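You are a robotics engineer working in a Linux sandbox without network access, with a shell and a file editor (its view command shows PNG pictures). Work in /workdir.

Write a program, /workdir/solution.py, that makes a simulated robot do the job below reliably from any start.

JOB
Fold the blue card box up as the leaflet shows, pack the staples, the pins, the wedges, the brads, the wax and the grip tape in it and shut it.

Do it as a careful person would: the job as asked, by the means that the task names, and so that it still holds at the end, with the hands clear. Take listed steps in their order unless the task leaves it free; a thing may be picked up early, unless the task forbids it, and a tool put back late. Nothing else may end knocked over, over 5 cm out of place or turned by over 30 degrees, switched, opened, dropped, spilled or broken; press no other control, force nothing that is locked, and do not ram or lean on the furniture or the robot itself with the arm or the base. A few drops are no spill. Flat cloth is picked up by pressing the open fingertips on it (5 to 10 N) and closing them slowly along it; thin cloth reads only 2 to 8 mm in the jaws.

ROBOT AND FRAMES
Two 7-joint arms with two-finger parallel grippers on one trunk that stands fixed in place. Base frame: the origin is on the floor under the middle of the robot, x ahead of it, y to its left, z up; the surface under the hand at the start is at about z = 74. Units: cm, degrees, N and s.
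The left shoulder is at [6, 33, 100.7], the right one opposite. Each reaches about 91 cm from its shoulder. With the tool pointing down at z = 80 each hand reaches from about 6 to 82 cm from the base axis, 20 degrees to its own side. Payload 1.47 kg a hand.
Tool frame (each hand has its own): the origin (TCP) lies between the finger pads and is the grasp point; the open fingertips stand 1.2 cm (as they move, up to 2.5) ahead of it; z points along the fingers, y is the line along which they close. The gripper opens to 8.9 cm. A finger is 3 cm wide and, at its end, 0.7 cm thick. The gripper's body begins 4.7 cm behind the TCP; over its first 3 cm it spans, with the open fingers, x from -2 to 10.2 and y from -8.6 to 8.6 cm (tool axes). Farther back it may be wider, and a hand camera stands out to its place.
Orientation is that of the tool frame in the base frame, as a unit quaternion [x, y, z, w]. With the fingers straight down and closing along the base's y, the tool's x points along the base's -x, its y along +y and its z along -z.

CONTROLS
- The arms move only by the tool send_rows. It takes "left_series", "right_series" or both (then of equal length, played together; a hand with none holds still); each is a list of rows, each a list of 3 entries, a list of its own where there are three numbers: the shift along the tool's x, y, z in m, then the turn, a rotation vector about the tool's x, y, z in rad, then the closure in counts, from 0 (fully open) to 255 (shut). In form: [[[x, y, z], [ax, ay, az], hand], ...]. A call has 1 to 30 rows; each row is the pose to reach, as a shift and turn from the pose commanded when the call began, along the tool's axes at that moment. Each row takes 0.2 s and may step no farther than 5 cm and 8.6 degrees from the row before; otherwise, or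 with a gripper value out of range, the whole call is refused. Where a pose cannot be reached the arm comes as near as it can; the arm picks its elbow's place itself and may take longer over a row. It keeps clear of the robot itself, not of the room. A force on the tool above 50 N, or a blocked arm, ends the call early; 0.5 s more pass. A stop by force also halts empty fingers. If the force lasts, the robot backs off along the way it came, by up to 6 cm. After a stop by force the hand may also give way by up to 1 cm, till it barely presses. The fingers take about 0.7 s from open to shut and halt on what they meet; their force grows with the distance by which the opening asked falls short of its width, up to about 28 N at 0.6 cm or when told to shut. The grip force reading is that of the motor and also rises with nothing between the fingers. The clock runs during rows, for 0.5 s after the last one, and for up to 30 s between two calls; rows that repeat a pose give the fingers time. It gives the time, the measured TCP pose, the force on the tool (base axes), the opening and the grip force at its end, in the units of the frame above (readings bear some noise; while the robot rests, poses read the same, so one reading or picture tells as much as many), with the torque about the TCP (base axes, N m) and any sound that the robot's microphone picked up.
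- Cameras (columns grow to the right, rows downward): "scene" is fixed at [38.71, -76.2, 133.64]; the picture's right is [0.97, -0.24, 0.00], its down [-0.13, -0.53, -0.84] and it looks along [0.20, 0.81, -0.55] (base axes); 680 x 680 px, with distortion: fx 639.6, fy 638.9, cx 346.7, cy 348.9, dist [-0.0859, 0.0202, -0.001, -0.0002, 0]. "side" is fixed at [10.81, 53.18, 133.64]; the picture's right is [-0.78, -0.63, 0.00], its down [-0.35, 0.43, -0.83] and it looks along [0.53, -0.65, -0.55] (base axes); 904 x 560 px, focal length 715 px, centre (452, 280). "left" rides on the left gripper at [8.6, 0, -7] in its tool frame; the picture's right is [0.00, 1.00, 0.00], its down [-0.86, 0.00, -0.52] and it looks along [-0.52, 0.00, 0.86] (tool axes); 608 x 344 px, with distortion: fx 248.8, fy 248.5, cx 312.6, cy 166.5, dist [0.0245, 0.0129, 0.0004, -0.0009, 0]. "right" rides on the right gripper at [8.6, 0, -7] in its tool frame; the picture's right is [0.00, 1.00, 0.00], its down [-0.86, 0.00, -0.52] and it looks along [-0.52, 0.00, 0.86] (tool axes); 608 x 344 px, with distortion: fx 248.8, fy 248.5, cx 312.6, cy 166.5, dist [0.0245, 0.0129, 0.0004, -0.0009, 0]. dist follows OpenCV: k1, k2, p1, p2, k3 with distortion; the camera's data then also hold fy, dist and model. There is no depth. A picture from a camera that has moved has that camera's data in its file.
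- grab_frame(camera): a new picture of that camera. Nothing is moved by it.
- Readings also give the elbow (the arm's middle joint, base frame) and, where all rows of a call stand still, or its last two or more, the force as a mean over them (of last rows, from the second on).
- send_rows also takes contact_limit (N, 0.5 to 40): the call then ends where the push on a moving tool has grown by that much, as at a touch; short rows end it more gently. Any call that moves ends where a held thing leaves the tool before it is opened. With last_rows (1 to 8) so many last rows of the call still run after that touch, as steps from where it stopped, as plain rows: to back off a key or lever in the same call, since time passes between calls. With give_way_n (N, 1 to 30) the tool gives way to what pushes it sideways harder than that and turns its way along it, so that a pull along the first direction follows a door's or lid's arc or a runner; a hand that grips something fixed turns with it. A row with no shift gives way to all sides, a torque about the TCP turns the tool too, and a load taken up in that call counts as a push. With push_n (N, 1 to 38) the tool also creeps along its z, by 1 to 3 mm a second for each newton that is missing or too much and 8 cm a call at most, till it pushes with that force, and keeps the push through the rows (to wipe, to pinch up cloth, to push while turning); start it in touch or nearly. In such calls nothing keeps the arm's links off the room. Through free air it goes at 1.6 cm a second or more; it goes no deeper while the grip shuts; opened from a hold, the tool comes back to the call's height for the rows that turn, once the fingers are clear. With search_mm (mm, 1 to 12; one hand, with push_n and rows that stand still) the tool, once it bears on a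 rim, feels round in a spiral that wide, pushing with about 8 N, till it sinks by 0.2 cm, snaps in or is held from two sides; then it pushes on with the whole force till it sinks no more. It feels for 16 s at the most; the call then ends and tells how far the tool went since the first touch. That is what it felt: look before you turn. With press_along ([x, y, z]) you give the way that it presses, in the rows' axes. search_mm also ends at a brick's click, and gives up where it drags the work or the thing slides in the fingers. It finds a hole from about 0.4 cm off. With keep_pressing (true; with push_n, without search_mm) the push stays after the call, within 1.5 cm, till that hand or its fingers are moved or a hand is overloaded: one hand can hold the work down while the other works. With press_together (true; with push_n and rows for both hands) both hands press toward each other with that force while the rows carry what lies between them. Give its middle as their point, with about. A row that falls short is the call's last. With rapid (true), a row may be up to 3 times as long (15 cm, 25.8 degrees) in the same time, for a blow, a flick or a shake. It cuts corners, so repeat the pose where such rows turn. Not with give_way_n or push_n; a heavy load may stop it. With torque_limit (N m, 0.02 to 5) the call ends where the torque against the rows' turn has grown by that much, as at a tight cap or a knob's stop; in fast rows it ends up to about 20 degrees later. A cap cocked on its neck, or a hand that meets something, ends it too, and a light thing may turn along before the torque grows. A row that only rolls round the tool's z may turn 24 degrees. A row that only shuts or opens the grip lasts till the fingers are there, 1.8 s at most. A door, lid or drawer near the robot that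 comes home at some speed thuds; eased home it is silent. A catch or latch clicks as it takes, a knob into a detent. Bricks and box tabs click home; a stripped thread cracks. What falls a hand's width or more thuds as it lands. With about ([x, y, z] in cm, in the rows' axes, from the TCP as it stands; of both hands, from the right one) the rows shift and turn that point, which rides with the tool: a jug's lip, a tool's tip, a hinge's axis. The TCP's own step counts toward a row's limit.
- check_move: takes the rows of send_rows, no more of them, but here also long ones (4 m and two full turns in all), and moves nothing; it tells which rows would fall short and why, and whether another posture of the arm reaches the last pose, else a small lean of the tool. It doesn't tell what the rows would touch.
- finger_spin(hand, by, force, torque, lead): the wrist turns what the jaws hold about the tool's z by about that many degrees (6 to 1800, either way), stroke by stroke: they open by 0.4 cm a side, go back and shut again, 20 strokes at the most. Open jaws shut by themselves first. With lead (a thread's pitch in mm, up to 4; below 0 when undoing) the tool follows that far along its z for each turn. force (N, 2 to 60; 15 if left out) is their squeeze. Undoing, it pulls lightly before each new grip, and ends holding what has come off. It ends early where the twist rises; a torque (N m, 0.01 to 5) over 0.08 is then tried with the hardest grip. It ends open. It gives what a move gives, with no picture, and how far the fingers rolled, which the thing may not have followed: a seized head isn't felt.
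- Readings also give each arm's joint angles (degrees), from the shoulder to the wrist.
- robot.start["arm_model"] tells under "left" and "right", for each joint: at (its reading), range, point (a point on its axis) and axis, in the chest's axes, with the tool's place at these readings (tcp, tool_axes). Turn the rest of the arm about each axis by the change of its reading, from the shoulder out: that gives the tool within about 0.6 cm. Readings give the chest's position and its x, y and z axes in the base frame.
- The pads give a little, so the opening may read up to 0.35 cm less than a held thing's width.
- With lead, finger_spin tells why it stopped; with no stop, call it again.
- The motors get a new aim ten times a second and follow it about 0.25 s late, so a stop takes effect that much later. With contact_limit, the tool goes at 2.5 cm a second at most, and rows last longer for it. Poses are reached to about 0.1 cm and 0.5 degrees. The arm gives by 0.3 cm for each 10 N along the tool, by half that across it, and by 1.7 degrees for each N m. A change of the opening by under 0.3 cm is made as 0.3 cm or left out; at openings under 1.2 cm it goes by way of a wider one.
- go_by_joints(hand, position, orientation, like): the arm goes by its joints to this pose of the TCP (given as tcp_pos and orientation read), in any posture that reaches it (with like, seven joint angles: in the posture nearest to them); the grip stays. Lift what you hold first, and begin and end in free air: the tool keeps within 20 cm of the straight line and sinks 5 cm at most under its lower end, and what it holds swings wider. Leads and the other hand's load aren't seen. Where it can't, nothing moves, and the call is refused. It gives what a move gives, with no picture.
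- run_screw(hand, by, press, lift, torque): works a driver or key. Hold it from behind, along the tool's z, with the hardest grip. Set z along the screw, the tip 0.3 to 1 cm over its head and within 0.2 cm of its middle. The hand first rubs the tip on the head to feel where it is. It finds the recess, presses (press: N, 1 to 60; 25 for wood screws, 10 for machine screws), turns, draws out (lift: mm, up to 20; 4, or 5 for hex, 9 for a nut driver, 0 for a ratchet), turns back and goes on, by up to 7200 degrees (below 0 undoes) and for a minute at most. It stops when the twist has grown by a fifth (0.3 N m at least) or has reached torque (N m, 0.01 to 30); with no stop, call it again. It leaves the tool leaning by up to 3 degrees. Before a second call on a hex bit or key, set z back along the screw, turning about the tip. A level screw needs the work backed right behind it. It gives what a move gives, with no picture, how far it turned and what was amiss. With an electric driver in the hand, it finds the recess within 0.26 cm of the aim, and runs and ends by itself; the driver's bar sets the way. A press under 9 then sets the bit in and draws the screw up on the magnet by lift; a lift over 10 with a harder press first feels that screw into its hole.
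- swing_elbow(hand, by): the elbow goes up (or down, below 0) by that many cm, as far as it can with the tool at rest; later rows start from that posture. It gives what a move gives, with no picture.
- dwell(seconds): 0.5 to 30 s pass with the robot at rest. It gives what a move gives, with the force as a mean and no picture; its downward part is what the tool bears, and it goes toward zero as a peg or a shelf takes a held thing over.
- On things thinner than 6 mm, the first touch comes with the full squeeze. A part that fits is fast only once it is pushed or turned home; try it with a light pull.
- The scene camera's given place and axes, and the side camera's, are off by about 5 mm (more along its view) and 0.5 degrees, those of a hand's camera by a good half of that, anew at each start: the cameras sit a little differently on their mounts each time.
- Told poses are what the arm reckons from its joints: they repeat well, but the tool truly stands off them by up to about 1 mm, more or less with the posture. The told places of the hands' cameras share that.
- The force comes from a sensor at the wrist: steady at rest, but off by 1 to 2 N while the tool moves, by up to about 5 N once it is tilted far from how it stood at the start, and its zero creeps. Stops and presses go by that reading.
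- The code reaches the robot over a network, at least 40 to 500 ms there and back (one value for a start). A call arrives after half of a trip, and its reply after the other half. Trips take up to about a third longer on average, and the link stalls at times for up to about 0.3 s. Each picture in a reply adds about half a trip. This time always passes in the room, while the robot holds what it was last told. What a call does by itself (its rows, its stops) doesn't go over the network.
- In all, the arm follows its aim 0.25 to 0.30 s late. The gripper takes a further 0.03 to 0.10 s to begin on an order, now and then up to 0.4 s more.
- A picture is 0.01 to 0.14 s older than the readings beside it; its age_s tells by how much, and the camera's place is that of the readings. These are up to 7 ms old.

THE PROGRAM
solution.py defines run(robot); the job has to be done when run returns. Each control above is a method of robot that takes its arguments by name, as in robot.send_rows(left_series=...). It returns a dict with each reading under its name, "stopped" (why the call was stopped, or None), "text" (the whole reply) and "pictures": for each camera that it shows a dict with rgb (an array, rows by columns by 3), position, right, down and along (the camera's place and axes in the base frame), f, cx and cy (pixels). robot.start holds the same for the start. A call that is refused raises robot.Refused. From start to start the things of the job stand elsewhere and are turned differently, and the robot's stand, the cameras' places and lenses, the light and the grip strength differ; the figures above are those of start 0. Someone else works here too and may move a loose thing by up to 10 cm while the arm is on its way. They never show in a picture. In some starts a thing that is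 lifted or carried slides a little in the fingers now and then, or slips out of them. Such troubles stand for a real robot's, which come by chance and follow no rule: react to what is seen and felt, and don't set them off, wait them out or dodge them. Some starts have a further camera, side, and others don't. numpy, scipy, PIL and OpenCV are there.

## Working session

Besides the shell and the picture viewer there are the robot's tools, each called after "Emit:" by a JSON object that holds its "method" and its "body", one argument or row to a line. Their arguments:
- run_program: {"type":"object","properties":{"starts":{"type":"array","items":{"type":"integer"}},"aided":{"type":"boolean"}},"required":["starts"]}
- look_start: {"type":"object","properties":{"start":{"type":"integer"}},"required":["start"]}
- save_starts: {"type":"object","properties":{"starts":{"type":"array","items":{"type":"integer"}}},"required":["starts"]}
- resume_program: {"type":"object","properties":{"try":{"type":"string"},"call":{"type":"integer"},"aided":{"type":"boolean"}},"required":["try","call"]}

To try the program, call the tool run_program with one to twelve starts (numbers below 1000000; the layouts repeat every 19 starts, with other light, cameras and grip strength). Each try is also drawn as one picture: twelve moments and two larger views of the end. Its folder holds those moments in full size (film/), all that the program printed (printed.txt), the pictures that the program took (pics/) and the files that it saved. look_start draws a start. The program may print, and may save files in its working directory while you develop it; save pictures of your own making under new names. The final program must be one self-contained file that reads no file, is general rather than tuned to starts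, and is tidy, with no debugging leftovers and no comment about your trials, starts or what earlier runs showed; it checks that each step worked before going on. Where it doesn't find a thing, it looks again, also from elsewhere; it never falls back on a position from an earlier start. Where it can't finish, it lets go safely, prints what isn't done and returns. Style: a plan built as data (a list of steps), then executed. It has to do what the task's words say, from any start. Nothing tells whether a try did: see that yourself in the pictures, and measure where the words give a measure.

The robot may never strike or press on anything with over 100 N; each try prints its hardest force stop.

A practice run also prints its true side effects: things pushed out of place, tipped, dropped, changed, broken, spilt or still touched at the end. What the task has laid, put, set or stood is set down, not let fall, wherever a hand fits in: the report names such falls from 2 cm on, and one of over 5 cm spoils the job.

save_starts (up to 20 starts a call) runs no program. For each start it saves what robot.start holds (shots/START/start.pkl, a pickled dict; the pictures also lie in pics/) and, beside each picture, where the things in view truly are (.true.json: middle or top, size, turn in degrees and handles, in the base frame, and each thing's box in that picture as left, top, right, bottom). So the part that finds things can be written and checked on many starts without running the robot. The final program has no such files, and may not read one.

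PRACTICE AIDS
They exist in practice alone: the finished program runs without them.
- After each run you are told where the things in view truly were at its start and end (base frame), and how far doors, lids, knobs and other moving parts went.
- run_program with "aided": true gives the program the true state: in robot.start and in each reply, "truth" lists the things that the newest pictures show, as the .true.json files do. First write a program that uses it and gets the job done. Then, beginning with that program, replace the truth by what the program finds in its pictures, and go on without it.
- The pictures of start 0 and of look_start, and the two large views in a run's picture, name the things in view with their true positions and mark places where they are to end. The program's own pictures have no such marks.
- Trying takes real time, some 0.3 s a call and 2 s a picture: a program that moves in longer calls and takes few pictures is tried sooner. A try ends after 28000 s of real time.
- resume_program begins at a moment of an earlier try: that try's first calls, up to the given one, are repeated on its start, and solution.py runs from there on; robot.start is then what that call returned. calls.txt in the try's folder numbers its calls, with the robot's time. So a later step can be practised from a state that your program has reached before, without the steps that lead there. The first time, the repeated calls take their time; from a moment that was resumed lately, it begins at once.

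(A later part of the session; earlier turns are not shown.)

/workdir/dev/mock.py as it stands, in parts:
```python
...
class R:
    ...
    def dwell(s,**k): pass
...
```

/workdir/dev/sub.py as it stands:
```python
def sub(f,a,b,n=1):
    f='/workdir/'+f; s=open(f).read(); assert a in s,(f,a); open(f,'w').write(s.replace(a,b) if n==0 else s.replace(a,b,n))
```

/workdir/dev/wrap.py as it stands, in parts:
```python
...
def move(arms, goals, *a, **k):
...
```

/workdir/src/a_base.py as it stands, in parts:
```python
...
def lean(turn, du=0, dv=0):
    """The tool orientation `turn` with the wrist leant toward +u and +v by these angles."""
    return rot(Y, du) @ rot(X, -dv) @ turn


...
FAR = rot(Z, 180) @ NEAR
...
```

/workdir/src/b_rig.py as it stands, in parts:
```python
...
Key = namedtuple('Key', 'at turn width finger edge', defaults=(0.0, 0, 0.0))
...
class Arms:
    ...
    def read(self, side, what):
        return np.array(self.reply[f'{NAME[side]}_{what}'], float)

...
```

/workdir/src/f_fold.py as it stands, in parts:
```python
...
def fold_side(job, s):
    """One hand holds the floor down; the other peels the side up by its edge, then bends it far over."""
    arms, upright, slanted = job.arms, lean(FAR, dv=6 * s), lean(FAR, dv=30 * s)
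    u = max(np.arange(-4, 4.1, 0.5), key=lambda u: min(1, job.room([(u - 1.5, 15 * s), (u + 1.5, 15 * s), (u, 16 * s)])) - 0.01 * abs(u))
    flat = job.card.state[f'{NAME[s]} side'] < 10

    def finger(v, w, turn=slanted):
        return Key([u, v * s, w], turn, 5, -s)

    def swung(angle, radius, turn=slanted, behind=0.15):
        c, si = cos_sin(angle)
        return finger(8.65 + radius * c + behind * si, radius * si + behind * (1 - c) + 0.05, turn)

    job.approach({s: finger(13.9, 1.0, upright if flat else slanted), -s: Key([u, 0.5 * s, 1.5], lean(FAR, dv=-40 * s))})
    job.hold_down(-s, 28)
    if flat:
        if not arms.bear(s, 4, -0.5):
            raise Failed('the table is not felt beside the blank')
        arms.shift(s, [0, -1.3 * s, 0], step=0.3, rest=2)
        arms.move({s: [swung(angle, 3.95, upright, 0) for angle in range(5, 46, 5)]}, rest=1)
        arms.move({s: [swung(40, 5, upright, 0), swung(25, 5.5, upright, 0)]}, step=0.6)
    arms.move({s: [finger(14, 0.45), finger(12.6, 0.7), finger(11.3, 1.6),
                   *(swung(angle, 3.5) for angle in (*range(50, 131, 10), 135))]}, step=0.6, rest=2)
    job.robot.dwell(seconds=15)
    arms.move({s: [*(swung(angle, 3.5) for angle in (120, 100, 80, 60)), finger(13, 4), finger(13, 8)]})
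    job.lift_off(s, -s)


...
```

View /tmp/m.png

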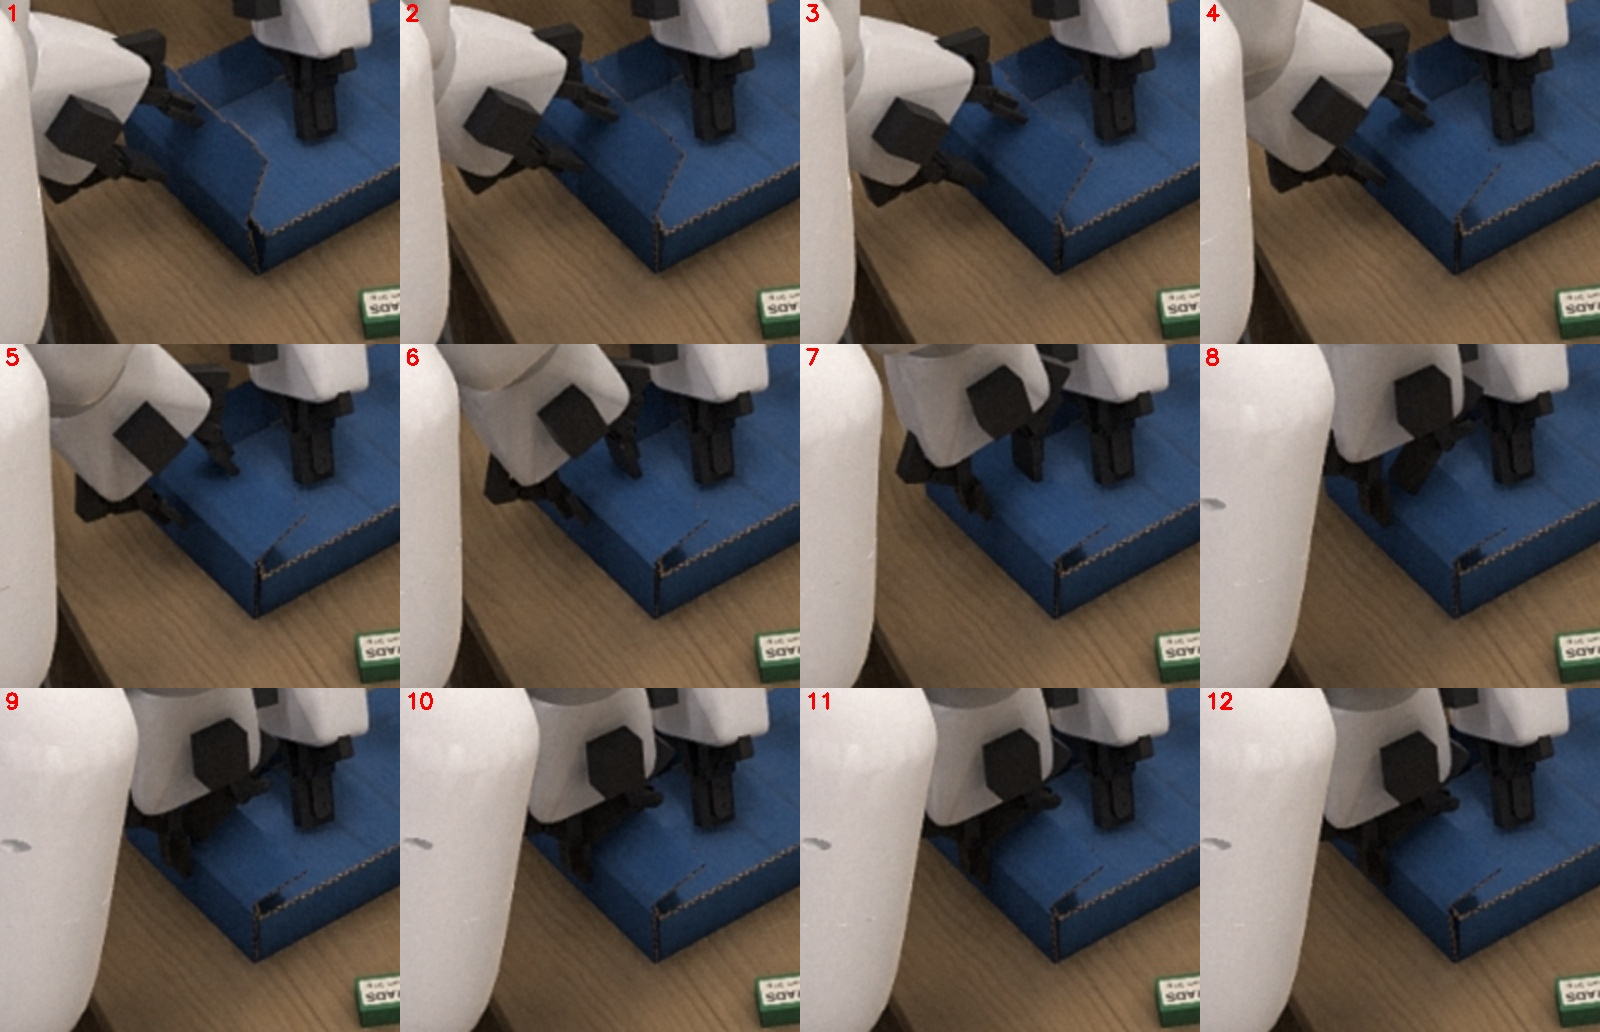

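```bash
cd /workdir && ls dev; grep -n -i "side" dev/prim.py | head -20; ls runs | head -50 | tr '\n' ' '; ls runs/042_start18; grep -h -o "side[^;]*on the way" -r runs/*/*.txt | sort | uniq | head
```

```text
b
cfg.py
e1.py
e10.py
e11.py
e12.py
e13.py
e14.py
e2.py
e3.py
e4.py
e5.py
e6.py
e7.py
e8.py
e9.py
geo.py
ikfit.py
kin.py
lab.py
lay.py
lib0.py
m
mk
mock.py
ov.py
prim.py
reach.py
sh.py
sheet.py
sub.py
t1.py
t2.py
tr.py
vis0.py
wrap.py
1:def fold_side(g,s,wait=15):
2:    h,o=HAND[s],HAND[-s]; f=s   # FAR: tool y = -v ; outer finger is side -s
15:SIDE={1:rot(Z,-90)@DOWN,-1:rot(Z,90)@DOWN}
33:    h=HAND[s]; o=HAND[-s]; S=SIDE[s]; L=lambda a:lean(S,du=-a); B=s; F=-s
46:    h=HAND[s]; o=HAND[-s]; S=SIDE[s]; L=lambda a:lean(S,du=-a); B=s; F=-s
59:    h=HAND[s]; S=SIDE[s]
63:    h=HAND[s]; S=SIDE[s]
71:    c,s_=cs(T); return ([-7.05+.45*c-1.5*s_,v*o,.45*s_+1.5*c],lean(SIDE[o],du=-T),0,0)
73:    h,o=HAND[s],HAND[-s]; L=lambda l:lean(SIDE[s],dv=l*s); v=(8.15+b)*s; B=s
83:    h=HAND[s]; R=lean(SIDE[s],dv=30*s)
87:    h=HAND[s]; R=lean(SIDE[s],dv=30*s)
90:    h=HAND[s]; F=-s; R=lean(SIDE[s],dv=60*s); w=4.95+a
107:    h=HAND[s]; R=lean(SIDE[s],dv=30*s); B=s
108:    def at(A,t,W=0,side=0,d=1.5):
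109:        Rt=rot(Y,90-A-t); return (np.array(on_lid(A,12.75,0,0))+Rt@[0,3.5*s,d],Rt@R,W,side)
117:    """th: forward lean of the lid; x along it from its hinge, y toward the inside"""
121:    h,o=HAND[s],HAND[-s]; S=SIDE[s]; B=s; v=-s*v; RA=lean(FAR,dv=-55*s); va=-6*s
143:    g.robot.dwell(seconds=10); g.look('later',('scene','side'))
002_start0 003_start17 004_start0 005_start17 006_start17 007_start17 008_start17 009_start17 010_start17 011_start17 012_start17 013_start17 014_start17 015_start17 016_start17 017_start17 018_start17 019_start17 020_start17 021_start17 022_start17 023_start17 024_start17 025_start17 026_start17 027_start17 028_start17 029_start17 030_start17 031_start17 032_start17 033_start0 033_start10 033_start11 033_start13 033_start14 033_start18 033_start3 033_start8 034_start17 035_start17 036_start17 037_start13 038_start17 039_start17 040_start17 041_start17 042_start0 042_start11 042_start18 calls.txt
film
film.png
p001.pkl
p002.pkl
p003.pkl
p004.pkl
p005.pkl
p006.pkl
p007.pkl
p008.pkl
p009.pkl
p010.pkl
p011.pkl
pics
printed.txt
solution.py
st118.pkl
st153.pkl
st18.pkl
st47.pkl
st75.pkl
st97.pkl
v001.jpg
v002.jpg
v003.jpg
v004.jpg
v005.jpg
v006.jpg
v007.jpg
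v008.jpg
v009.jpg
v010.jpg
v011.jpg
```

```bash
cd /workdir && cat runs/042_start18/printed.txt; cat runs/034_start17/printed.txt | grep "^  \["
```

```text
  [18 t=21 v1] find the blank: q=0.82 err(0.1,-0.1,1)
  [47 t=90 v2] left side up: q=0.78 err(0.1,-0.1,-0) ls=77/79
  [75 t=158 v3] right side up: q=0.77 err(0.1,0.1,-1) ls=76/75 rs=70/77
  [97 t=200 v4] left front ear in: q=0.78 err(0.1,0.1,-1) ls=79/79 lfe=82/84 rs=70/77
  [118 t=240 v5] right front ear in: q=0.78 err(0.1,0.0,-1) ls=79/79 lfe=82/84 rs=74/77 rfe=85/84
  [153 t=307 v6] front wall up: q=0.71 err(0.1,0.1,-1) fw=46 wt=12 ls=77/76 lfe=81/84 rs=72/75 rfe=85/84
Trouble in "fold the inner wall in": the fingers have not closed on the card
  [179 t=366 v7] inner wall in: q=0.82 err(0.1,0.1,-1) fw=53 wt=49/29 iw=0/25 ls=80/79 lfe=81/84 rs=75/77 rfe=85/84
  [208 t=425 v8] inner wall in: q=0.85 err(0.1,0.1,-0) fw=48 wt=37/31 iw=61/68 ls=80/79 lfe=45/84 rs=76/77 rfe=51/84
Trouble in "fold the inner wall in": the right side is at 76 degrees
  [212 t=427 v9] inner wall in: q=0.86 err(0.1,0.1,-0) fw=51 wt=25/31 iw=72/68 ls=80/79 lfe=56/84 rs=75/77 rfe=52/84
Trouble in "fold the inner wall in": the fingers have not closed on the card
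  [240 t=493 v10] inner wall in: q=0.86 err(0.1,0.0,-0) fw=53 wt=25/31 iw=73/68 ls=80/79 lfe=58/84 rs=76/77 rfe=52/84
Trouble in "fold the inner wall in": the fingers have not closed on the card
  [268 t=558 v11] inner wall in: q=0.87 err(0.1,0.1,-0) fw=53 wt=24/31 iw=73/68 ls=80/79 lfe=58/84 rs=76/77 rfe=53/84
Not done: fold the inner wall in; fold the left back ear in; fold the right back ear in; fold the back wall up; fold the wings in; fold the tuck in; pack the staples; pack the pins; pack the wedges; pack the brads; pack the wax; pack the grip tape; shut the lid
calls 268 sim 558 real 455
  [18 t=22 v1] find the blank: q=0.97 err(0.0,0.1,-0)
  [44 t=87 v3] left side up: q=0.92 err(0.1,0.1,-0) ls=75/78
  [71 t=154 v5] right side up: q=0.95 err(0.0,0.1,-0) ls=73/73 rs=75/79
  [92 t=194 v7] left front ear in: q=0.94 err(-0.0,0.2,-1) ls=77/78 lfe=86/85 rs=76/79
  [113 t=235 v9] right front ear in: q=0.94 err(0.0,0.2,-0) ls=76/78 lfe=86/85 rs=77/79 rfe=86/85
  [143 t=295 v11] front wall up: q=0.93 err(-0.0,0.1,-0) fw=43 wt=26 ls=75/76 lfe=86/85 rs=76/77 rfe=86/85
  [151 t=307 v12] inner wall in: q=0.93 err(-0.0,0.1,-0) fw=43 wt=26 ls=75/76 lfe=86/85 rs=77/77 rfe=85/85
```

```bash
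cd /workdir; cat dev/prim.py | head -70
```

```text
def fold_side(g,s,wait=15):
    h,o=HAND[s],HAND[-s]; f=s   # FAR: tool y = -v ; outer finger is side -s
    f=-s; W=5.0
    T=lean(FAR,dv=6*s); H=lean(FAR,dv=-40*s); T2=lean(FAR,dv=30*s)
    g.seq(step=3,**{h:[([0,14.3*s,8],T,W,f),([0,14.3*s,1.2],T,W,f)],o:[([0,-1*s,8],H,0,0),([0,0.5*s,1.5],H,0,0)]})
    g.seq(step=0.3,hold=1,**{o:[([0,0.5*s,-0.6],H,0,0)],h:[([0,14.3*s,-0.1],T,W,f)]}); g.rp(o)
    g.seq(step=0.3,hold=2,**{h:[([0,12.6*s,-0.1],T,W,f)]}); g.rp(h)
    def arc(a,r): a=math.radians(a); return ([0,s*(8.65+r*math.cos(a)),0.05+r*math.sin(a)],T,W,f)
    g.seq(hold=1,**{h:[arc(a,3.95) for a in np.linspace(0,45,10)]}); g.rp(h)
    def face(a,r=3.5): a=math.radians(a); return ([0,s*(8.65+r*math.cos(a)+0.15*math.sin(a)),0.15+r*math.sin(a)-0.15*math.cos(a)],T2,W,f)
    g.seq(step=0.6,**{h:[arc(40,5.0),arc(25,5.5),([0,14.0*s,0.45],T2,W,f),([0,12.6*s,0.7],T2,W,f),([0,11.3*s,1.6],T2,W,f)]+[face(a) for a in (50,60,70,80,90,100,110,120,130,135)]},hold=2); g.rp(h)
    g.robot.dwell(seconds=wait)
    g.seq(step=1,**{h:[face(a) for a in (120,100,80,60)]+[([0,13*s,4],T2,W,f),([0,13*s,8],T2,W,f)]})
    g.seq(step=1,**{o:[([0,0.5*s,2],H,0,0),([0,-2*s,8],H,0,0)]})
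SIDE={1:rot(Z,-90)@DOWN,-1:rot(Z,90)@DOWN}
def fold_ear(g,s,e,deg=152,wait=1):
    """e=-1 front, +1 back"""
    h=HAND[s]; f=s; T=FAR; w=1.1; gap=(5.85 if e<0 else 5.45)*math.sin(math.radians(deg))+0.3
    def at(u,v,out,w=w): return ([e*u,s*v,w],T,out-v,f)
    g.seq(step=3,**{h:[at(12.4,11.5,13,10),at(12.4,11.5,13)]})
    g.seq(step=0.6,**{h:[at(12.4,9.9,11.5),at(11.9,7.5,11),at(10.3,5.9,10.5),at(8.1,4.8,10.5),at(6.5,4.7,10.3),at(5,4.7,9.2),at(2.2,4.9,8.9)]},hold=1); g.rp(h); g.look('ear pushed')
    g.seq(step=0.5,hold=3,**{h:[at(2.2,8.85-gap,8.85)]}); g.rp(h); g.look('ear pinched')
    g.robot.dwell(seconds=wait)
    g.seq(step=0.7,**{h:[at(3,4.5,10),at(4.5,2,10),at(4.5,2,10,3)]}); g.seq(step=2,**{h:[at(4.5,2,10,11)]})
def hold_base(g,o,u,v,R,force=22,W=6):
    g.seq(step=3,**{o:[([u,v,10],R,W,0),([u,v,1.5],R,W,0)]})
    g.seq(step=0.3,hold=1,**{o:[([u,v,0.3-force/17],R,W,0)]}); g.rp(o)
def let_go(g,o,dv=0):
    p,R=g.cmd[o]; g.move(step=1,**{o:(p+[0,0,2],R)}); g.move(**{o:(p+[0,0,10],R)})
def track(g,o,c0):
    p,_=g.pose(o); d=p-g.cmd[o][0]; d[2]=0; print('   holder moved',g.Rb.T@d); g.c=c0+d
def fold_front(g,s):
    h=HAND[s]; o=HAND[-s]; S=SIDE[s]; L=lambda a:lean(S,du=-a); B=s; F=-s
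    p,_=g.pose(o); c0=g.c-(p-g.cmd[o][0])*[1,1,0]
    g.seq(step=3,**{h:[([-12,4*s,12],FAR,5,0),([-18,0,10],L(6),5,F),([-18,0,1.2],L(6),5,F)]})
    g.seq(step=0.3,hold=1,**{h:[([-18,0,-0.1],L(6),5,F)]})
    g.seq(step=0.3,hold=2,**{h:[([-16.3,0,-0.1],L(6),5,F)]}); g.rp(h)
    def arc(a,r,l=6): a=math.radians(a); return ([-11.75-r*math.cos(a),0,0.05+r*math.sin(a)],L(l),5,F)
    g.seq(hold=1,**{h:[arc(a,4.55+0.25*a/75) for a in np.linspace(0,75,16)]}); g.rp(h); g.look('lifted')
    def at(u,w,l=35,W=5,f=F): return ([u,0,w],L(l),W,f)
    g.seq(step=0.6,**{h:[arc(62,5.2),arc(45,5.6),arc(28,6.2),at(-17.8,0.5)]}); g.look('curled'); track(g,o,c0)
    def face(a,r=3.6): a=math.radians(a); return at(-6.9-r*math.cos(a)-.15*math.sin(a),0.15+r*math.sin(a)-.15*math.cos(a))
    g.seq(step=0.5,**{h:[at(-14,0.5),at(-12.3,0.5),at(-11.5,0.9),face(25,4.2),face(40,3.8),face(55)]+[face(a) for a in (65,75,85,95)]},hold=1); g.rp(h); g.look('90')
    g.seq(**{h:[face(70),face(45),at(-12,2.5),at(-15,4),at(-15,10,35,4,B),at(-15,6.9,45,4,B)]}); g.look('rest'); track(g,o,c0)
def roll(g,s):
    h=HAND[s]; o=HAND[-s]; S=SIDE[s]; L=lambda a:lean(S,du=-a); B=s; F=-s
    def at(u,w,l=35,W=5,f=F): return ([u,0,w],L(l),W,f)
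    g.seq(hold=1,step=0.5,**{h:[at(u,w,45,4,B) for u,w in((-15,6.9),(-12.5,6.9),(-10.3,8),(-8.0,8.5),(-5.9,8.3))]}); g.rp(h); g.look('up')
    g.seq(hold=1,step=0.4,**{h:[at(-4.6,6.9,40,3.9,B)]}); g.rp(h); g.look('e30')
    g.seq(hold=1,step=0.4,**{h:[at(-4.2,5.4,27,3.7,B)]}); g.rp(h); g.look('e0')
    g.seq(hold=1,step=0.4,**{h:[at(-4.2,4.0,12,3.1,B)]}); g.rp(h); g.look('e-30')
    g.seq(hold=1,step=0.4,**{h:[at(-4.7,2.4,0,2.4,B)]}); g.rp(h); g.look('e-60')
    g.seq(hold=1,step=0.3,**{h:[at(-5.6,1.7,0,1.5,B)]}); g.rp(h); g.look('e-80')
    g.seq(hold=4,step=0.5,**{h:[([-6.6,0,1.6],L(0),0,0)]}); g.rp(h); g.look('pinched')
    g.seq(hold=2,step=0.2,**{h:[([-6.6,0,0.4],L(0),0,0)]}); g.rp(h); g.look('pushed'); print(g.last['text'][-400:])
    g.seq(hold=2,step=0.5,**{h:[([-6.6,0,1.6],L(0),4,0)]}); g.look('opened')
    g.seq(step=2,**{h:[([-6.6,0,12],L(0),4,0)]})
def pinch_front(g,s,v=3.5,w=1.5):
    h=HAND[s]; S=SIDE[s]
    g.seq(step=3,**{h:[([-6.6,v*s,10],S,4,0),([-6.6,v*s,w],S,4,0)]})
    g.seq(hold=4,**{h:[([-6.6,v*s,w],S,0,0)]}); g.rp(h)
def release_front(g,s,v=3.5,w=1.5):
    h=HAND[s]; S=SIDE[s]
    g.seq(hold=3,**{h:[([-6.6,v*s,w],S,4,0)]}); g.seq(step=3,**{h:[([-6.6,v*s,12],S,4,0)]})
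def cs(a): a=math.radians(a); return math.cos(a),math.sin(a)
def on_lid(A,a,v,n,T=0):
    """point a along the straight back wall+lid (from the lid crease), n behind it; A = its angle to the table, T = tray tilt"""
    c,s_=cs(T); hu,hw=-7.05+13.95*c-.15*s_,13.95*s_+.15*c; c,s_=cs(A)
    return [hu+(a+4.8)*c+n*s_,v,hw+(a+4.8)*s_-n*c]
def tilt_key(o,T,v=3.5):
```

```bash
cd /workdir && cat > /tmp/e.py <<'EOF'
exec(open('/workdir/dev/sub.py').read())
sub('src/f_fold.py', '''    job.robot.dwell(seconds=15)
''', '''    for _ in range(2 if s > 0 else 5):
        job.robot.dwell(seconds=30)
''')
EOF
python3 /tmp/e.py; dev/b "verbose=2, resume=('042_start18',18), stop=3, tries=1, trace=['fold_side'], cams=['scene'], focus=[0,0,2], show=['left side','right side']"
```

```text
(no output)
```

Emit:
{"method": "resume_program", "body": {
  "try": "042_start18",
  "call": 18,
  "aided": true
}}

```text
start 18: the program ran to its end; ended at 343 s after 72 calls; force stops 0; side effects: none; picture: runs/045_start18/film.png
truly, at the start (base frame, cm): blue card box middle [35.9, 5.8, 74.1], turned -81.0 degrees; staples middle [65.2, 27.6, 74.9], turned -96.0 degrees; blue card box inside top [36.1, 5.9, 74.3], turned -81.0 degrees; pins middle [24.7, -12.1, 74.9], turned 166.0 degrees; wedges middle [45.4, 32.0, 74.9], turned 92.0 degrees; brads middle [38.1, -12.4, 74.9], turned 160.0 degrees; wax middle [51.5, -9.4, 74.9], turned -179.0 degrees; grip tape middle [25.8, 34.4, 74.9], turned 151.0 degrees; blue card box right side middle [37.7, -5.1, 74.1], turned to 0.0 degrees (shut 90.0, open 0.0); blue card box right back ear middle [46.8, -3.5, 74.1], turned to 0.0 degrees (shut 90.0, open 0.0); blue card box left back ear middle [43.2, 18.3, 74.1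], turned to 0.0 degrees (shut 90.0, open 0.0); blue card box right front ear middle [28.3, -6.6, 74.1], turned to -0.0 degrees (shut 90.0, open 0.0); blue card box left side middle [34.1, 16.8, 74.1], turned to 0.0 degrees (shut 90.0, open 0.0); blue card box back wall middle [45.1, 7.4, 74.1], turned to -0.0 degrees (shut 90.0, open 0.0); blue card box left lid wing middle [52.4, 18.7, 74.1], turned to 0.0 degrees (shut 90.0, open 0.0); blue card box front wall middle [26.7, 4.3, 74.1], turned to -0.0 degrees (shut 90.0, open 0.0)
truly, at the end (base frame, cm): blue card box middle [36.2, 5.9, 74.1], turned -80.0 degrees; staples middle [65.2, 27.6, 74.9], turned -96.0 degrees; blue card box inside top [36.4, 5.9, 74.3], turned -80.0 degrees; pins middle [24.7, -12.1, 74.9], turned 166.0 degrees; wedges middle [45.4, 32.0, 74.9], turned 92.0 degrees; brads middle [38.1, -12.4, 74.9], turned 160.0 degrees; wax middle [51.5, -9.4, 74.9], turned -179.0 degrees; grip tape middle [25.8, 34.4, 74.9], turned 151.0 degrees; blue card box left side middle [34.6, 15.0, 76.5], turned to 75.5 degrees (shut 90.0, open 0.0); blue card box right side middle [37.7, -3.1, 76.5], turned to 77.9 degrees (shut 90.0, open 0.0); blue card box left back ear middle [43.8, 16.5, 76.5], turned to 0.0 degrees (shut 90.0, open 0.0); blue card box right back ear middle [46.9, -1.6, 76.5], turned to 0.1 degrees (shut 90.0, open 0.0); blue card box left front ear middle [25.3, 13.4, 76.5], turned to 0.0 degrees (shut 90.0, open 0.0); blue card box right front ear middle [28.4, -4.7, 76.5], turned to 0.0 degrees (shut 90.0, open 0.0); blue card box back wall middle [45.4, 7.4, 74.2], turned to 0.0 degrees (shut 90.0, open 0.0); blue card box right lid wing middle [56.0, -0.9, 74.2], turned to 0.0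 degrees (shut 90.0, open 0.0)
truly, parts that move: blue card box right side turns from 90 (shut) to 0 (open) degrees: 0 at the start, 0 to 131.3 on the way, 77.9 at the end; blue card box right back ear turns from 90 (shut) to 0 (open) degrees: 0 at the start, 0 to 0.1 on the way, 0.1 at the end; blue card box left back ear turns from 90 (shut) to 0 (open) degrees: 0 at the start, 0 to 0.1 on the way, 0 at the end; blue card box right front ear turns from 90 (shut) to 0 (open) degrees: -0 at the start, -0 to -0 on the way, 0 at the end; blue card box left side turns from 90 (shut) to 0 (open) degrees: 0 at the start, 0 to 132.7 on the way, 75.5 at the end; blue card box back wall turns from 90 (shut) to 0 (open) degrees: -0 at the start, -0 to 0.1 on the way, 0 at the end; blue card box left lid wing turns from 90 (shut) to 0 (open) degrees: 0 at the start, 0 to 0 on the way, 0 at the end; blue card box front wall turns from 90 (shut) to 0 (open) degrees: -0 at the start, -0 to -0 on the way, 0 at the end
.  1. -0.] w5.00 r [-0.05  0.45 11.93] d[-0.05 -0.05 -0.07] F[-0. -0. -0.] w0.00
    #50 look:585 l [ 2.96 14.03 16.96] d[-0.04  0.03 -0.04] F[-1.  0. -0.] w0.00 r [  3.02 -13.97  17.  ] d[ 0.02  0.03 -0.  ] F[-0. -0. -0.] w0.00
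  [53 t=137 v2] left side up: q=0.78 err(0.1,-0.1,-0) ls=77/79
    unwind right [ 26.  -5.   8. 134.   8.  49.  19.]
    unwind left [ 62. -19. -31. 155.  56.  24.  -8.]
    #56 approach:632 r [  1.96 -11.39   1.27] d[-0.04  0.02  0.01] F[0. 0. 0.] w5.00 l [ 2.01 -0.43  1.47] d[ 0.01  0.07 -0.03] F[-1.  1. -0.] w0.00
   glance v3 q=0.55 d= [-0.04  0.06 -0.04]
    #60 hold_down:639 l [ 2.01 -0.55  0.56] d[ 0.01 -0.05  0.14] F[-2.  1.  2.] w0.00
    #61 hold_down:639 l [ 2.01 -0.55  0.49] d[ 0.01 -0.05  1.04] F[-8.  8. 27.] w0.00
    #62 fold_side:746 r [  1.92 -11.4    1.1 ] d[-0.08  0.02 -0.01] F[0. 0. 0.] w5.00
    #63 fold_side:746 r [  1.97 -11.45   1.03] d[-0.03 -0.03  0.08] F[0. 0. 0.] w5.00
    #64 fold_side:746 r [  1.94 -11.45   0.85] d[-0.06 -0.04  0.05] F[0. 0. 0.] w5.00
    #65 fold_side:746 r [  2.   -11.4    0.68] d[-0.    0.01  0.03] F[0. 0. 0.] w5.00
    #66 fold_side:746 r [  2.   -11.41   0.5 ] d[-0.    0.    0.01] F[0. 0. 0.] w5.00
    #67 fold_side:746 r [  1.95 -11.38   0.42] d[-0.05  0.03  0.08] F[0. 0. 0.] w5.00
    #68 fold_side:746 r [  2.   -11.41   0.34] d[-0.   -0.    0.16] F[-1.  0.  3.] w5.00
    #69 fold_side:746 r [  2.   -11.4    0.32] d[-0.    0.02  0.26] F[-2. -1.  6.] w5.03
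    #70 fold_side:748 r [  2.06 -10.79   0.32] d[ 0.06 -0.67  0.25] F[ -1. -11.   6.] w5.25
      t6 ls=76 rs=0 box [0.  0.  0.1] 0
    #72 fold_side:749 r [ 2.08 -9.76  3.19] d[ 0.08 -0.8   0.09] F[ -1. -13.   5.] w5.29
      t7 ls=76 rs=38 box [0.  0.  0.1] 0
    #74 fold_side:750 r [  1.96 -11.21   2.66] d[-0.04 -0.06  0.02] F[0. 0. 0.] w5.00
      t8 ls=76 rs=14 box [0.  0.  0.1] 0
    #77 fold_side:751 r [ 2.   -4.21  4.2 ] d[-0.   -0.1   0.17] F[-1. -3.  1.] w5.03
      t9 ls=76 rs=131 box [0.  0.  0.1] 0
    #84 fold_side:755 r [  1.95 -10.86   9.3 ] d[-0.05 -0.02  0.05] F[ 0. -0. -0.] w5.00
      t10 ls=76 rs=78 box [0.1 0.  0.1] 0
    #86 lift_off:659 r [  2.05 -10.87  11.99] d[ 0.05 -0.04 -0.01] F[ 0. -0. -0.] w5.00 l [ 2.02 -0.47 11.97] d[ 0.02  0.03 -0.03] F[-0.  1. -0.] w0.00
    #87 look:585 l [ 3.01 14.02 17.03] d[0.01 0.02 0.03] F[-0.  1. -0.] w0.00 r [  3.   -14.04  17.01] d[ 0.   -0.04  0.01] F[ 0. -0. -0.] w0.00
  [90 t=343 v4] right side up: q=0.77 err(0.1,0.0,-1) ls=76/76 rs=72/78
calls 90 sim 343 real 231
```

```bash
cd /workdir && grep -E "^      t|fold_side:7(4[89]|5)" runs/045*/printed.txt | cut -c1-150
```

```text
    #36 fold_side:748 l [-0.01 10.93  0.26] d[-0.01  0.81  0.18] F[ 3. 17.  8.] w5.40
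      t1 ls=-0 rs=0 box [0.  0.2 0.1] 0
    #38 fold_side:749 l [-0.04  9.76  3.22] d[-0.04  0.81  0.12] F[ 1. 16.  8.] w5.40
      t2 ls=39 rs=0 box [0.  0.2 0.1] 0
    #40 fold_side:750 l [-0.05 11.19  2.63] d[-0.05  0.05 -0.01] F[-0.  0.  1.] w5.00
      t3 ls=15 rs=0 box [0.  0.2 0.1] 0
    #43 fold_side:751 l [-0.    4.23  4.14] d[-0.    0.11  0.11] F[-1.  4.  1.] w5.07
      t4 ls=132 rs=0 box [0.1 0.1 0.1] 0
    #47 fold_side:755 l [-0.01 10.88  9.23] d[-0.01  0.04 -0.02] F[-0.  1. -0.] w5.00
      t5 ls=79 rs=0 box [0.2 0.1 0.1] 0
    #70 fold_side:748 r [  2.06 -10.79   0.32] d[ 0.06 -0.67  0.25] F[ -1. -11.   6.] w5.25
      t6 ls=76 rs=0 box [0.  0.  0.1] 0
    #72 fold_side:749 r [ 2.08 -9.76  3.19] d[ 0.08 -0.8   0.09] F[ -1. -13.   5.] w5.29
      t7 ls=76 rs=38 box [0.  0.  0.1] 0
    #74 fold_side:750 r [  1.96 -11.21   2.66] d[-0.04 -0.06  0.02] F[0. 0. 0.] w5.00
      t8 ls=76 rs=14 box [0.  0.  0.1] 0
    #77 fold_side:751 r [ 2.   -4.21  4.2 ] d[-0.   -0.1   0.17] F[-1. -3.  1.] w5.03
      t9 ls=76 rs=131 box [0.  0.  0.1] 0
    #84 fold_side:755 r [  1.95 -10.86   9.3 ] d[-0.05 -0.02  0.05] F[ 0. -0. -0.] w5.00
      t10 ls=76 rs=78 box [0.1 0.  0.1] 0
```

```bash
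cd /workdir && cat > /tmp/e.py <<'EOF'
exec(open('/workdir/dev/sub.py').read())
sub('src/f_fold.py', '''    for _ in range(2 if s > 0 else 5):
        job.robot.dwell(seconds=30)
''', '''    for angle in range(140, 166 if s > 0 else 151, 5):
        arms.move({s: swung(angle, 3.5)}, step=0.6, rest=2)
    job.robot.dwell(seconds=15)
''')
EOF
python3 /tmp/e.py; dev/b "verbose=2, resume=('042_start18',18), stop=3, tries=1, trace=['fold_side'], cams=['scene'], focus=[0,0,2], show=['left side','right side','front wall','back wall']"
```

```text
(no output)
```

Emit:
{"method": "resume_program", "body": {
  "try": "042_start18",
  "call": 18,
  "aided": true
}}

```text
start 18: the program ran to its end; ended at 123 s after 55 calls; force stops 0; side effects: none; picture: runs/046_start18/film.png
truly, at the start (base frame, cm): blue card box middle [35.9, 5.8, 74.1], turned -81.0 degrees; staples middle [65.2, 27.6, 74.9], turned -96.0 degrees; blue card box inside top [36.1, 5.9, 74.3], turned -81.0 degrees; pins middle [24.7, -12.1, 74.9], turned 166.0 degrees; wedges middle [45.4, 32.0, 74.9], turned 92.0 degrees; brads middle [38.1, -12.4, 74.9], turned 160.0 degrees; wax middle [51.5, -9.4, 74.9], turned -179.0 degrees; grip tape middle [25.8, 34.4, 74.9], turned 151.0 degrees; blue card box right side middle [37.7, -5.1, 74.1], turned to 0.0 degrees (shut 90.0, open 0.0); blue card box right back ear middle [46.8, -3.5, 74.1], turned to 0.0 degrees (shut 90.0, open 0.0); blue card box left back ear middle [43.2, 18.3, 74.1], turned to 0.0 degrees (shut 90.0, open 0.0); blue card box right front ear middle [28.3, -6.6, 74.1], turned to -0.0 degrees (shut 90.0, open 0.0); blue card box left side middle [34.1, 16.8, 74.1], turned to 0.0 degrees (shut 90.0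, open 0.0); blue card box back wall middle [45.1, 7.4, 74.1], turned to -0.0 degrees (shut 90.0, open 0.0); blue card box left lid wing middle [52.4, 18.7, 74.1], turned to 0.0 degrees (shut 90.0, open 0.0); blue card box front wall middle [26.7, 4.3, 74.1], turned to -0.0 degrees (shut 90.0, open 0.0)
truly, at the end (base frame, cm): blue card box middle [36.0, 5.9, 74.1], turned -80.0 degrees; staples middle [65.2, 27.6, 74.9], turned -96.0 degrees; blue card box inside top [36.2, 5.9, 74.3], turned -80.0 degrees; pins middle [24.7, -12.1, 74.9], turned 166.0 degrees; wedges middle [45.4, 32.0, 74.9], turned 92.0 degrees; brads middle [38.1, -12.4, 74.9], turned 160.0 degrees; wax middle [51.5, -9.4, 74.9], turned -179.0 degrees; grip tape middle [25.8, 34.4, 74.9], turned 151.0 degrees; blue card box left side middle [34.6, 14.3, 76.6], turned to 91.5 degrees (shut 90.0, open 0.0); blue card box left back ear middle [42.8, 17.5, 76.6], turned to -39.2 degrees (shut 90.0, open 0.0); blue card box right side middle [37.9, -5.0, 74.2], turned to 0.1 degrees (shut 90.0, open 0.0); blue card box right back ear middle [47.0, -3.5, 74.2], turned to 0.1 degrees (shut 90.0, open 0.0); blue card box left front ear middle [25.6, 14.7, 76.6], turned to -39.2 degrees (shut 90.0, open 0.0); blue card box right front ear middle [28.5, -6.6, 74.2], turned to -0.0 degrees (shut 90.0, open 0.0); blue card box back wall middle [45.2, 7.4, 74.2], turned to 0.0 degrees (shut 90.0, open 0.0); blue card box left lid wing middle [52.5, 18.8, 74.2], turned to 0.0 degrees (shut 90.0, open 0.0)
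truly, parts that move: blue card box right side turns from 90 (shut) to 0 (open) degrees: 0 at the start, 0 to 0.1 on the way, 0.1 at the end; blue card box right back ear turns from 90 (shut) to 0 (open) degrees: 0 at the start, 0 to 0.1 on the way, 0.1 at the end; blue card box left back ear turns from 90 (shut) to 0 (open) degrees: 0 at the start, -69.4 to 0.1 on the way, -39.2 at the end; blue card box right front ear turns from 90 (shut) to 0 (open) degrees: -0 at the start, -0 to -0 on the way, -0 at the end; blue card box left side turns from 90 (shut) to 0 (open) degrees: 0 at the start, 0 to 157.9 on the way, 91.5 at the end; blue card box back wall turns from 90 (shut) to 0 (open) degrees: -0 at the start, -0 to 0.1 on the way, 0 at the end; blue card box left lid wing turns from 90 (shut) to 0 (open) degrees: 0 at the start, 0 to 0 on the way, 0 at the end; blue card box front wall turns from 90 (shut) to 0 (open) degrees: -0 at the start, -0 to -0 on the way, 0 at the end
2 fw=0 bw=0 ls=40 rs=0 box [0.  0.2 0.1] 0
    #40 fold_side:750 l [-0.02 11.19  2.67] d[-0.02  0.04  0.03] F[0. 0. 0.] w5.00
      t3 fw=0 bw=0 ls=16 rs=0 box [0.  0.2 0.1] 0
    #43 fold_side:751 l [0.02 4.25 4.16] d[0.02 0.13 0.13] F[-0.  4.  1.] w5.07
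      t4 fw=0 bw=0 ls=132 rs=0 box [0.1 0.1 0.1] 0
    #45 fold_side:754 l [0.02 4.07 4.03] d[0.02 0.17 0.21] F[-1.  5.  3.] w5.07
      t5 fw=0 bw=0 ls=135 rs=0 box [0.1 0.1 0.1] 0
    #47 fold_side:754 l [0.03 3.87 3.84] d[0.03 0.17 0.26] F[-2.  7.  6.] w5.11
      t6 fw=0 bw=0 ls=140 rs=0 box [0.1 0.1 0.1] 0
    #49 fold_side:754 l [0.05 3.82 3.59] d[0.05 0.29 0.26] F[-2.  8.  8.] w5.14
      t7 fw=0 bw=0 ls=142 rs=0 box [0.1 0.1 0.1] 0
    #51 fold_side:754 l [0.05 3.79 3.33] d[0.05 0.42 0.26] F[-3. 11.  9.] w5.22
      t8 fw=0 bw=0 ls=145 rs=0 box [0.1 0.1 0.1] 0
    #53 fold_side:754 l [0.06 3.77 3.12] d[0.06 0.52 0.33] F[-1. 13. 10.] w5.29
      t9 fw=0 bw=0 ls=148 rs=0 box [0.1 0.1 0.1] 0
    #55 fold_side:754 l [0.05 3.53 2.81] d[0.05 0.38 0.31] F[-2. 13. 10.] w5.25
      t10 fw=0 bw=0 ls=155 rs=0 box [0.1 0.1 0.1] 0
    #58 fold_side:756 l [-0.06 10.83  9.27] d[-0.06 -0.    0.02] F[-0.  1. -1.] w5.03
      t11 fw=0 bw=0 ls=94 rs=0 box [0.1 0.1 0.1] 0
    #60 lift_off:659 l [-0.02 10.84 12.  ] d[-0.02  0.   -0.  ] F[-0.  1.  0.] w5.03 r [-0.06  0.49 11.96] d[-0.06 -0.01 -0.04] F[-0. -0. -0.] w0.00
    #61 look:585 l [ 2.95 14.03 16.98] d[-0.05  0.03 -0.02] F[-0.  0.  0.] w0.00 r [  3.   -13.99  17.02] d[-0.    0.01  0.02] F[-0. -0.  0.] w0.00
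  [64 t=100 v2] left side up: q=0.70 err(0.2,-0.1,-0) ls=93/94 lfe=0/-39 lbe=0/-39
    unwind right [ 26.  -5.   8. 134.   8.  49.  18.]
    unwind left [ 62. -19. -31. 155.  56.  24.  -9.]
   stop[67] stopped in row 8 (left hand): the force on the tool changed by as much as was asked; the commanded pose now lies on the row's line, as far along as th
    #67 approach:632 r [  2.02 -11.5    1.52] d[0. 0. 0.] F[0. 0. 0.] w5.00 l [ 2.02 -0.58  1.99] d[0. 0. 0.] F[-1.  1. -0.] w0.00
Trouble in "fold the right side up": something is in the way
    #68 let_go:680 l [ 2.01  3.94 19.04] d[-0.04  0.04  0.04] F[-1.  1.  0.] w0.00
    #69 let_go:680 r [  2.05 -12.3   19.07] d[ 0.03 -0.04  0.07] F[-0. -0. -0.] w5.00
    #70 look:585 l [ 2.97 14.04 16.98] d[-0.03  0.04 -0.02] F[-0.  0. -0.] w0.00 r [  3.02 -14.01  17.02] d[ 0.02 -0.01  0.02] F[ 0. -0. -0.] w0.00
  [73 t=123 v3] right side up: q=0.71 err(0.1,-0.1,-0) ls=90/92 lfe=0/-39 lbe=0/-39
calls 73 sim 123 real 119
```

```bash
cd /workdir && grep -E "^      t|fold_side:7(5)" runs/046*/printed.txt | cut -c1-150
```

```text
      t1 fw=0 bw=0 ls=-0 rs=0 box [0.  0.2 0.1] 0
      t2 fw=0 bw=0 ls=40 rs=0 box [0.  0.2 0.1] 0
    #40 fold_side:750 l [-0.02 11.19  2.67] d[-0.02  0.04  0.03] F[0. 0. 0.] w5.00
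      t3 fw=0 bw=0 ls=16 rs=0 box [0.  0.2 0.1] 0
    #43 fold_side:751 l [0.02 4.25 4.16] d[0.02 0.13 0.13] F[-0.  4.  1.] w5.07
      t4 fw=0 bw=0 ls=132 rs=0 box [0.1 0.1 0.1] 0
    #45 fold_side:754 l [0.02 4.07 4.03] d[0.02 0.17 0.21] F[-1.  5.  3.] w5.07
      t5 fw=0 bw=0 ls=135 rs=0 box [0.1 0.1 0.1] 0
    #47 fold_side:754 l [0.03 3.87 3.84] d[0.03 0.17 0.26] F[-2.  7.  6.] w5.11
      t6 fw=0 bw=0 ls=140 rs=0 box [0.1 0.1 0.1] 0
    #49 fold_side:754 l [0.05 3.82 3.59] d[0.05 0.29 0.26] F[-2.  8.  8.] w5.14
      t7 fw=0 bw=0 ls=142 rs=0 box [0.1 0.1 0.1] 0
    #51 fold_side:754 l [0.05 3.79 3.33] d[0.05 0.42 0.26] F[-3. 11.  9.] w5.22
      t8 fw=0 bw=0 ls=145 rs=0 box [0.1 0.1 0.1] 0
    #53 fold_side:754 l [0.06 3.77 3.12] d[0.06 0.52 0.33] F[-1. 13. 10.] w5.29
      t9 fw=0 bw=0 ls=148 rs=0 box [0.1 0.1 0.1] 0
    #55 fold_side:754 l [0.05 3.53 2.81] d[0.05 0.38 0.31] F[-2. 13. 10.] w5.25
      t10 fw=0 bw=0 ls=155 rs=0 box [0.1 0.1 0.1] 0
    #58 fold_side:756 l [-0.06 10.83  9.27] d[-0.06 -0.    0.02] F[-0.  1. -1.] w5.03
      t11 fw=0 bw=0 ls=94 rs=0 box [0.1 0.1 0.1] 0
```

```bash
cd /workdir && cat > /tmp/e.py <<'EOF'
exec(open('/workdir/dev/sub.py').read())
sub('src/f_fold.py', "range(140, 166 if s > 0 else 151, 5)", "range(140, 146 if s > 0 else 156, 5)")
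sub('src/f_fold.py', "Key([u, 0.5 * s, 1.5], lean(FAR, dv=-40 * s))", "Key([u, 1.0 * s, 1.5], lean(FAR, dv=-35 * s))")
EOF
python3 /tmp/e.py; dev/b "verbose=2, resume=('042_start18',18), stop=7, tries=1, trace=['fold_side', 'fold_inner_wall'], cams=['scene'], focus=[-4,0,3], show=['left side','right side','front wall','wall top','inner wall','left front ear','right front ear']"
```

```text
(no output)
```

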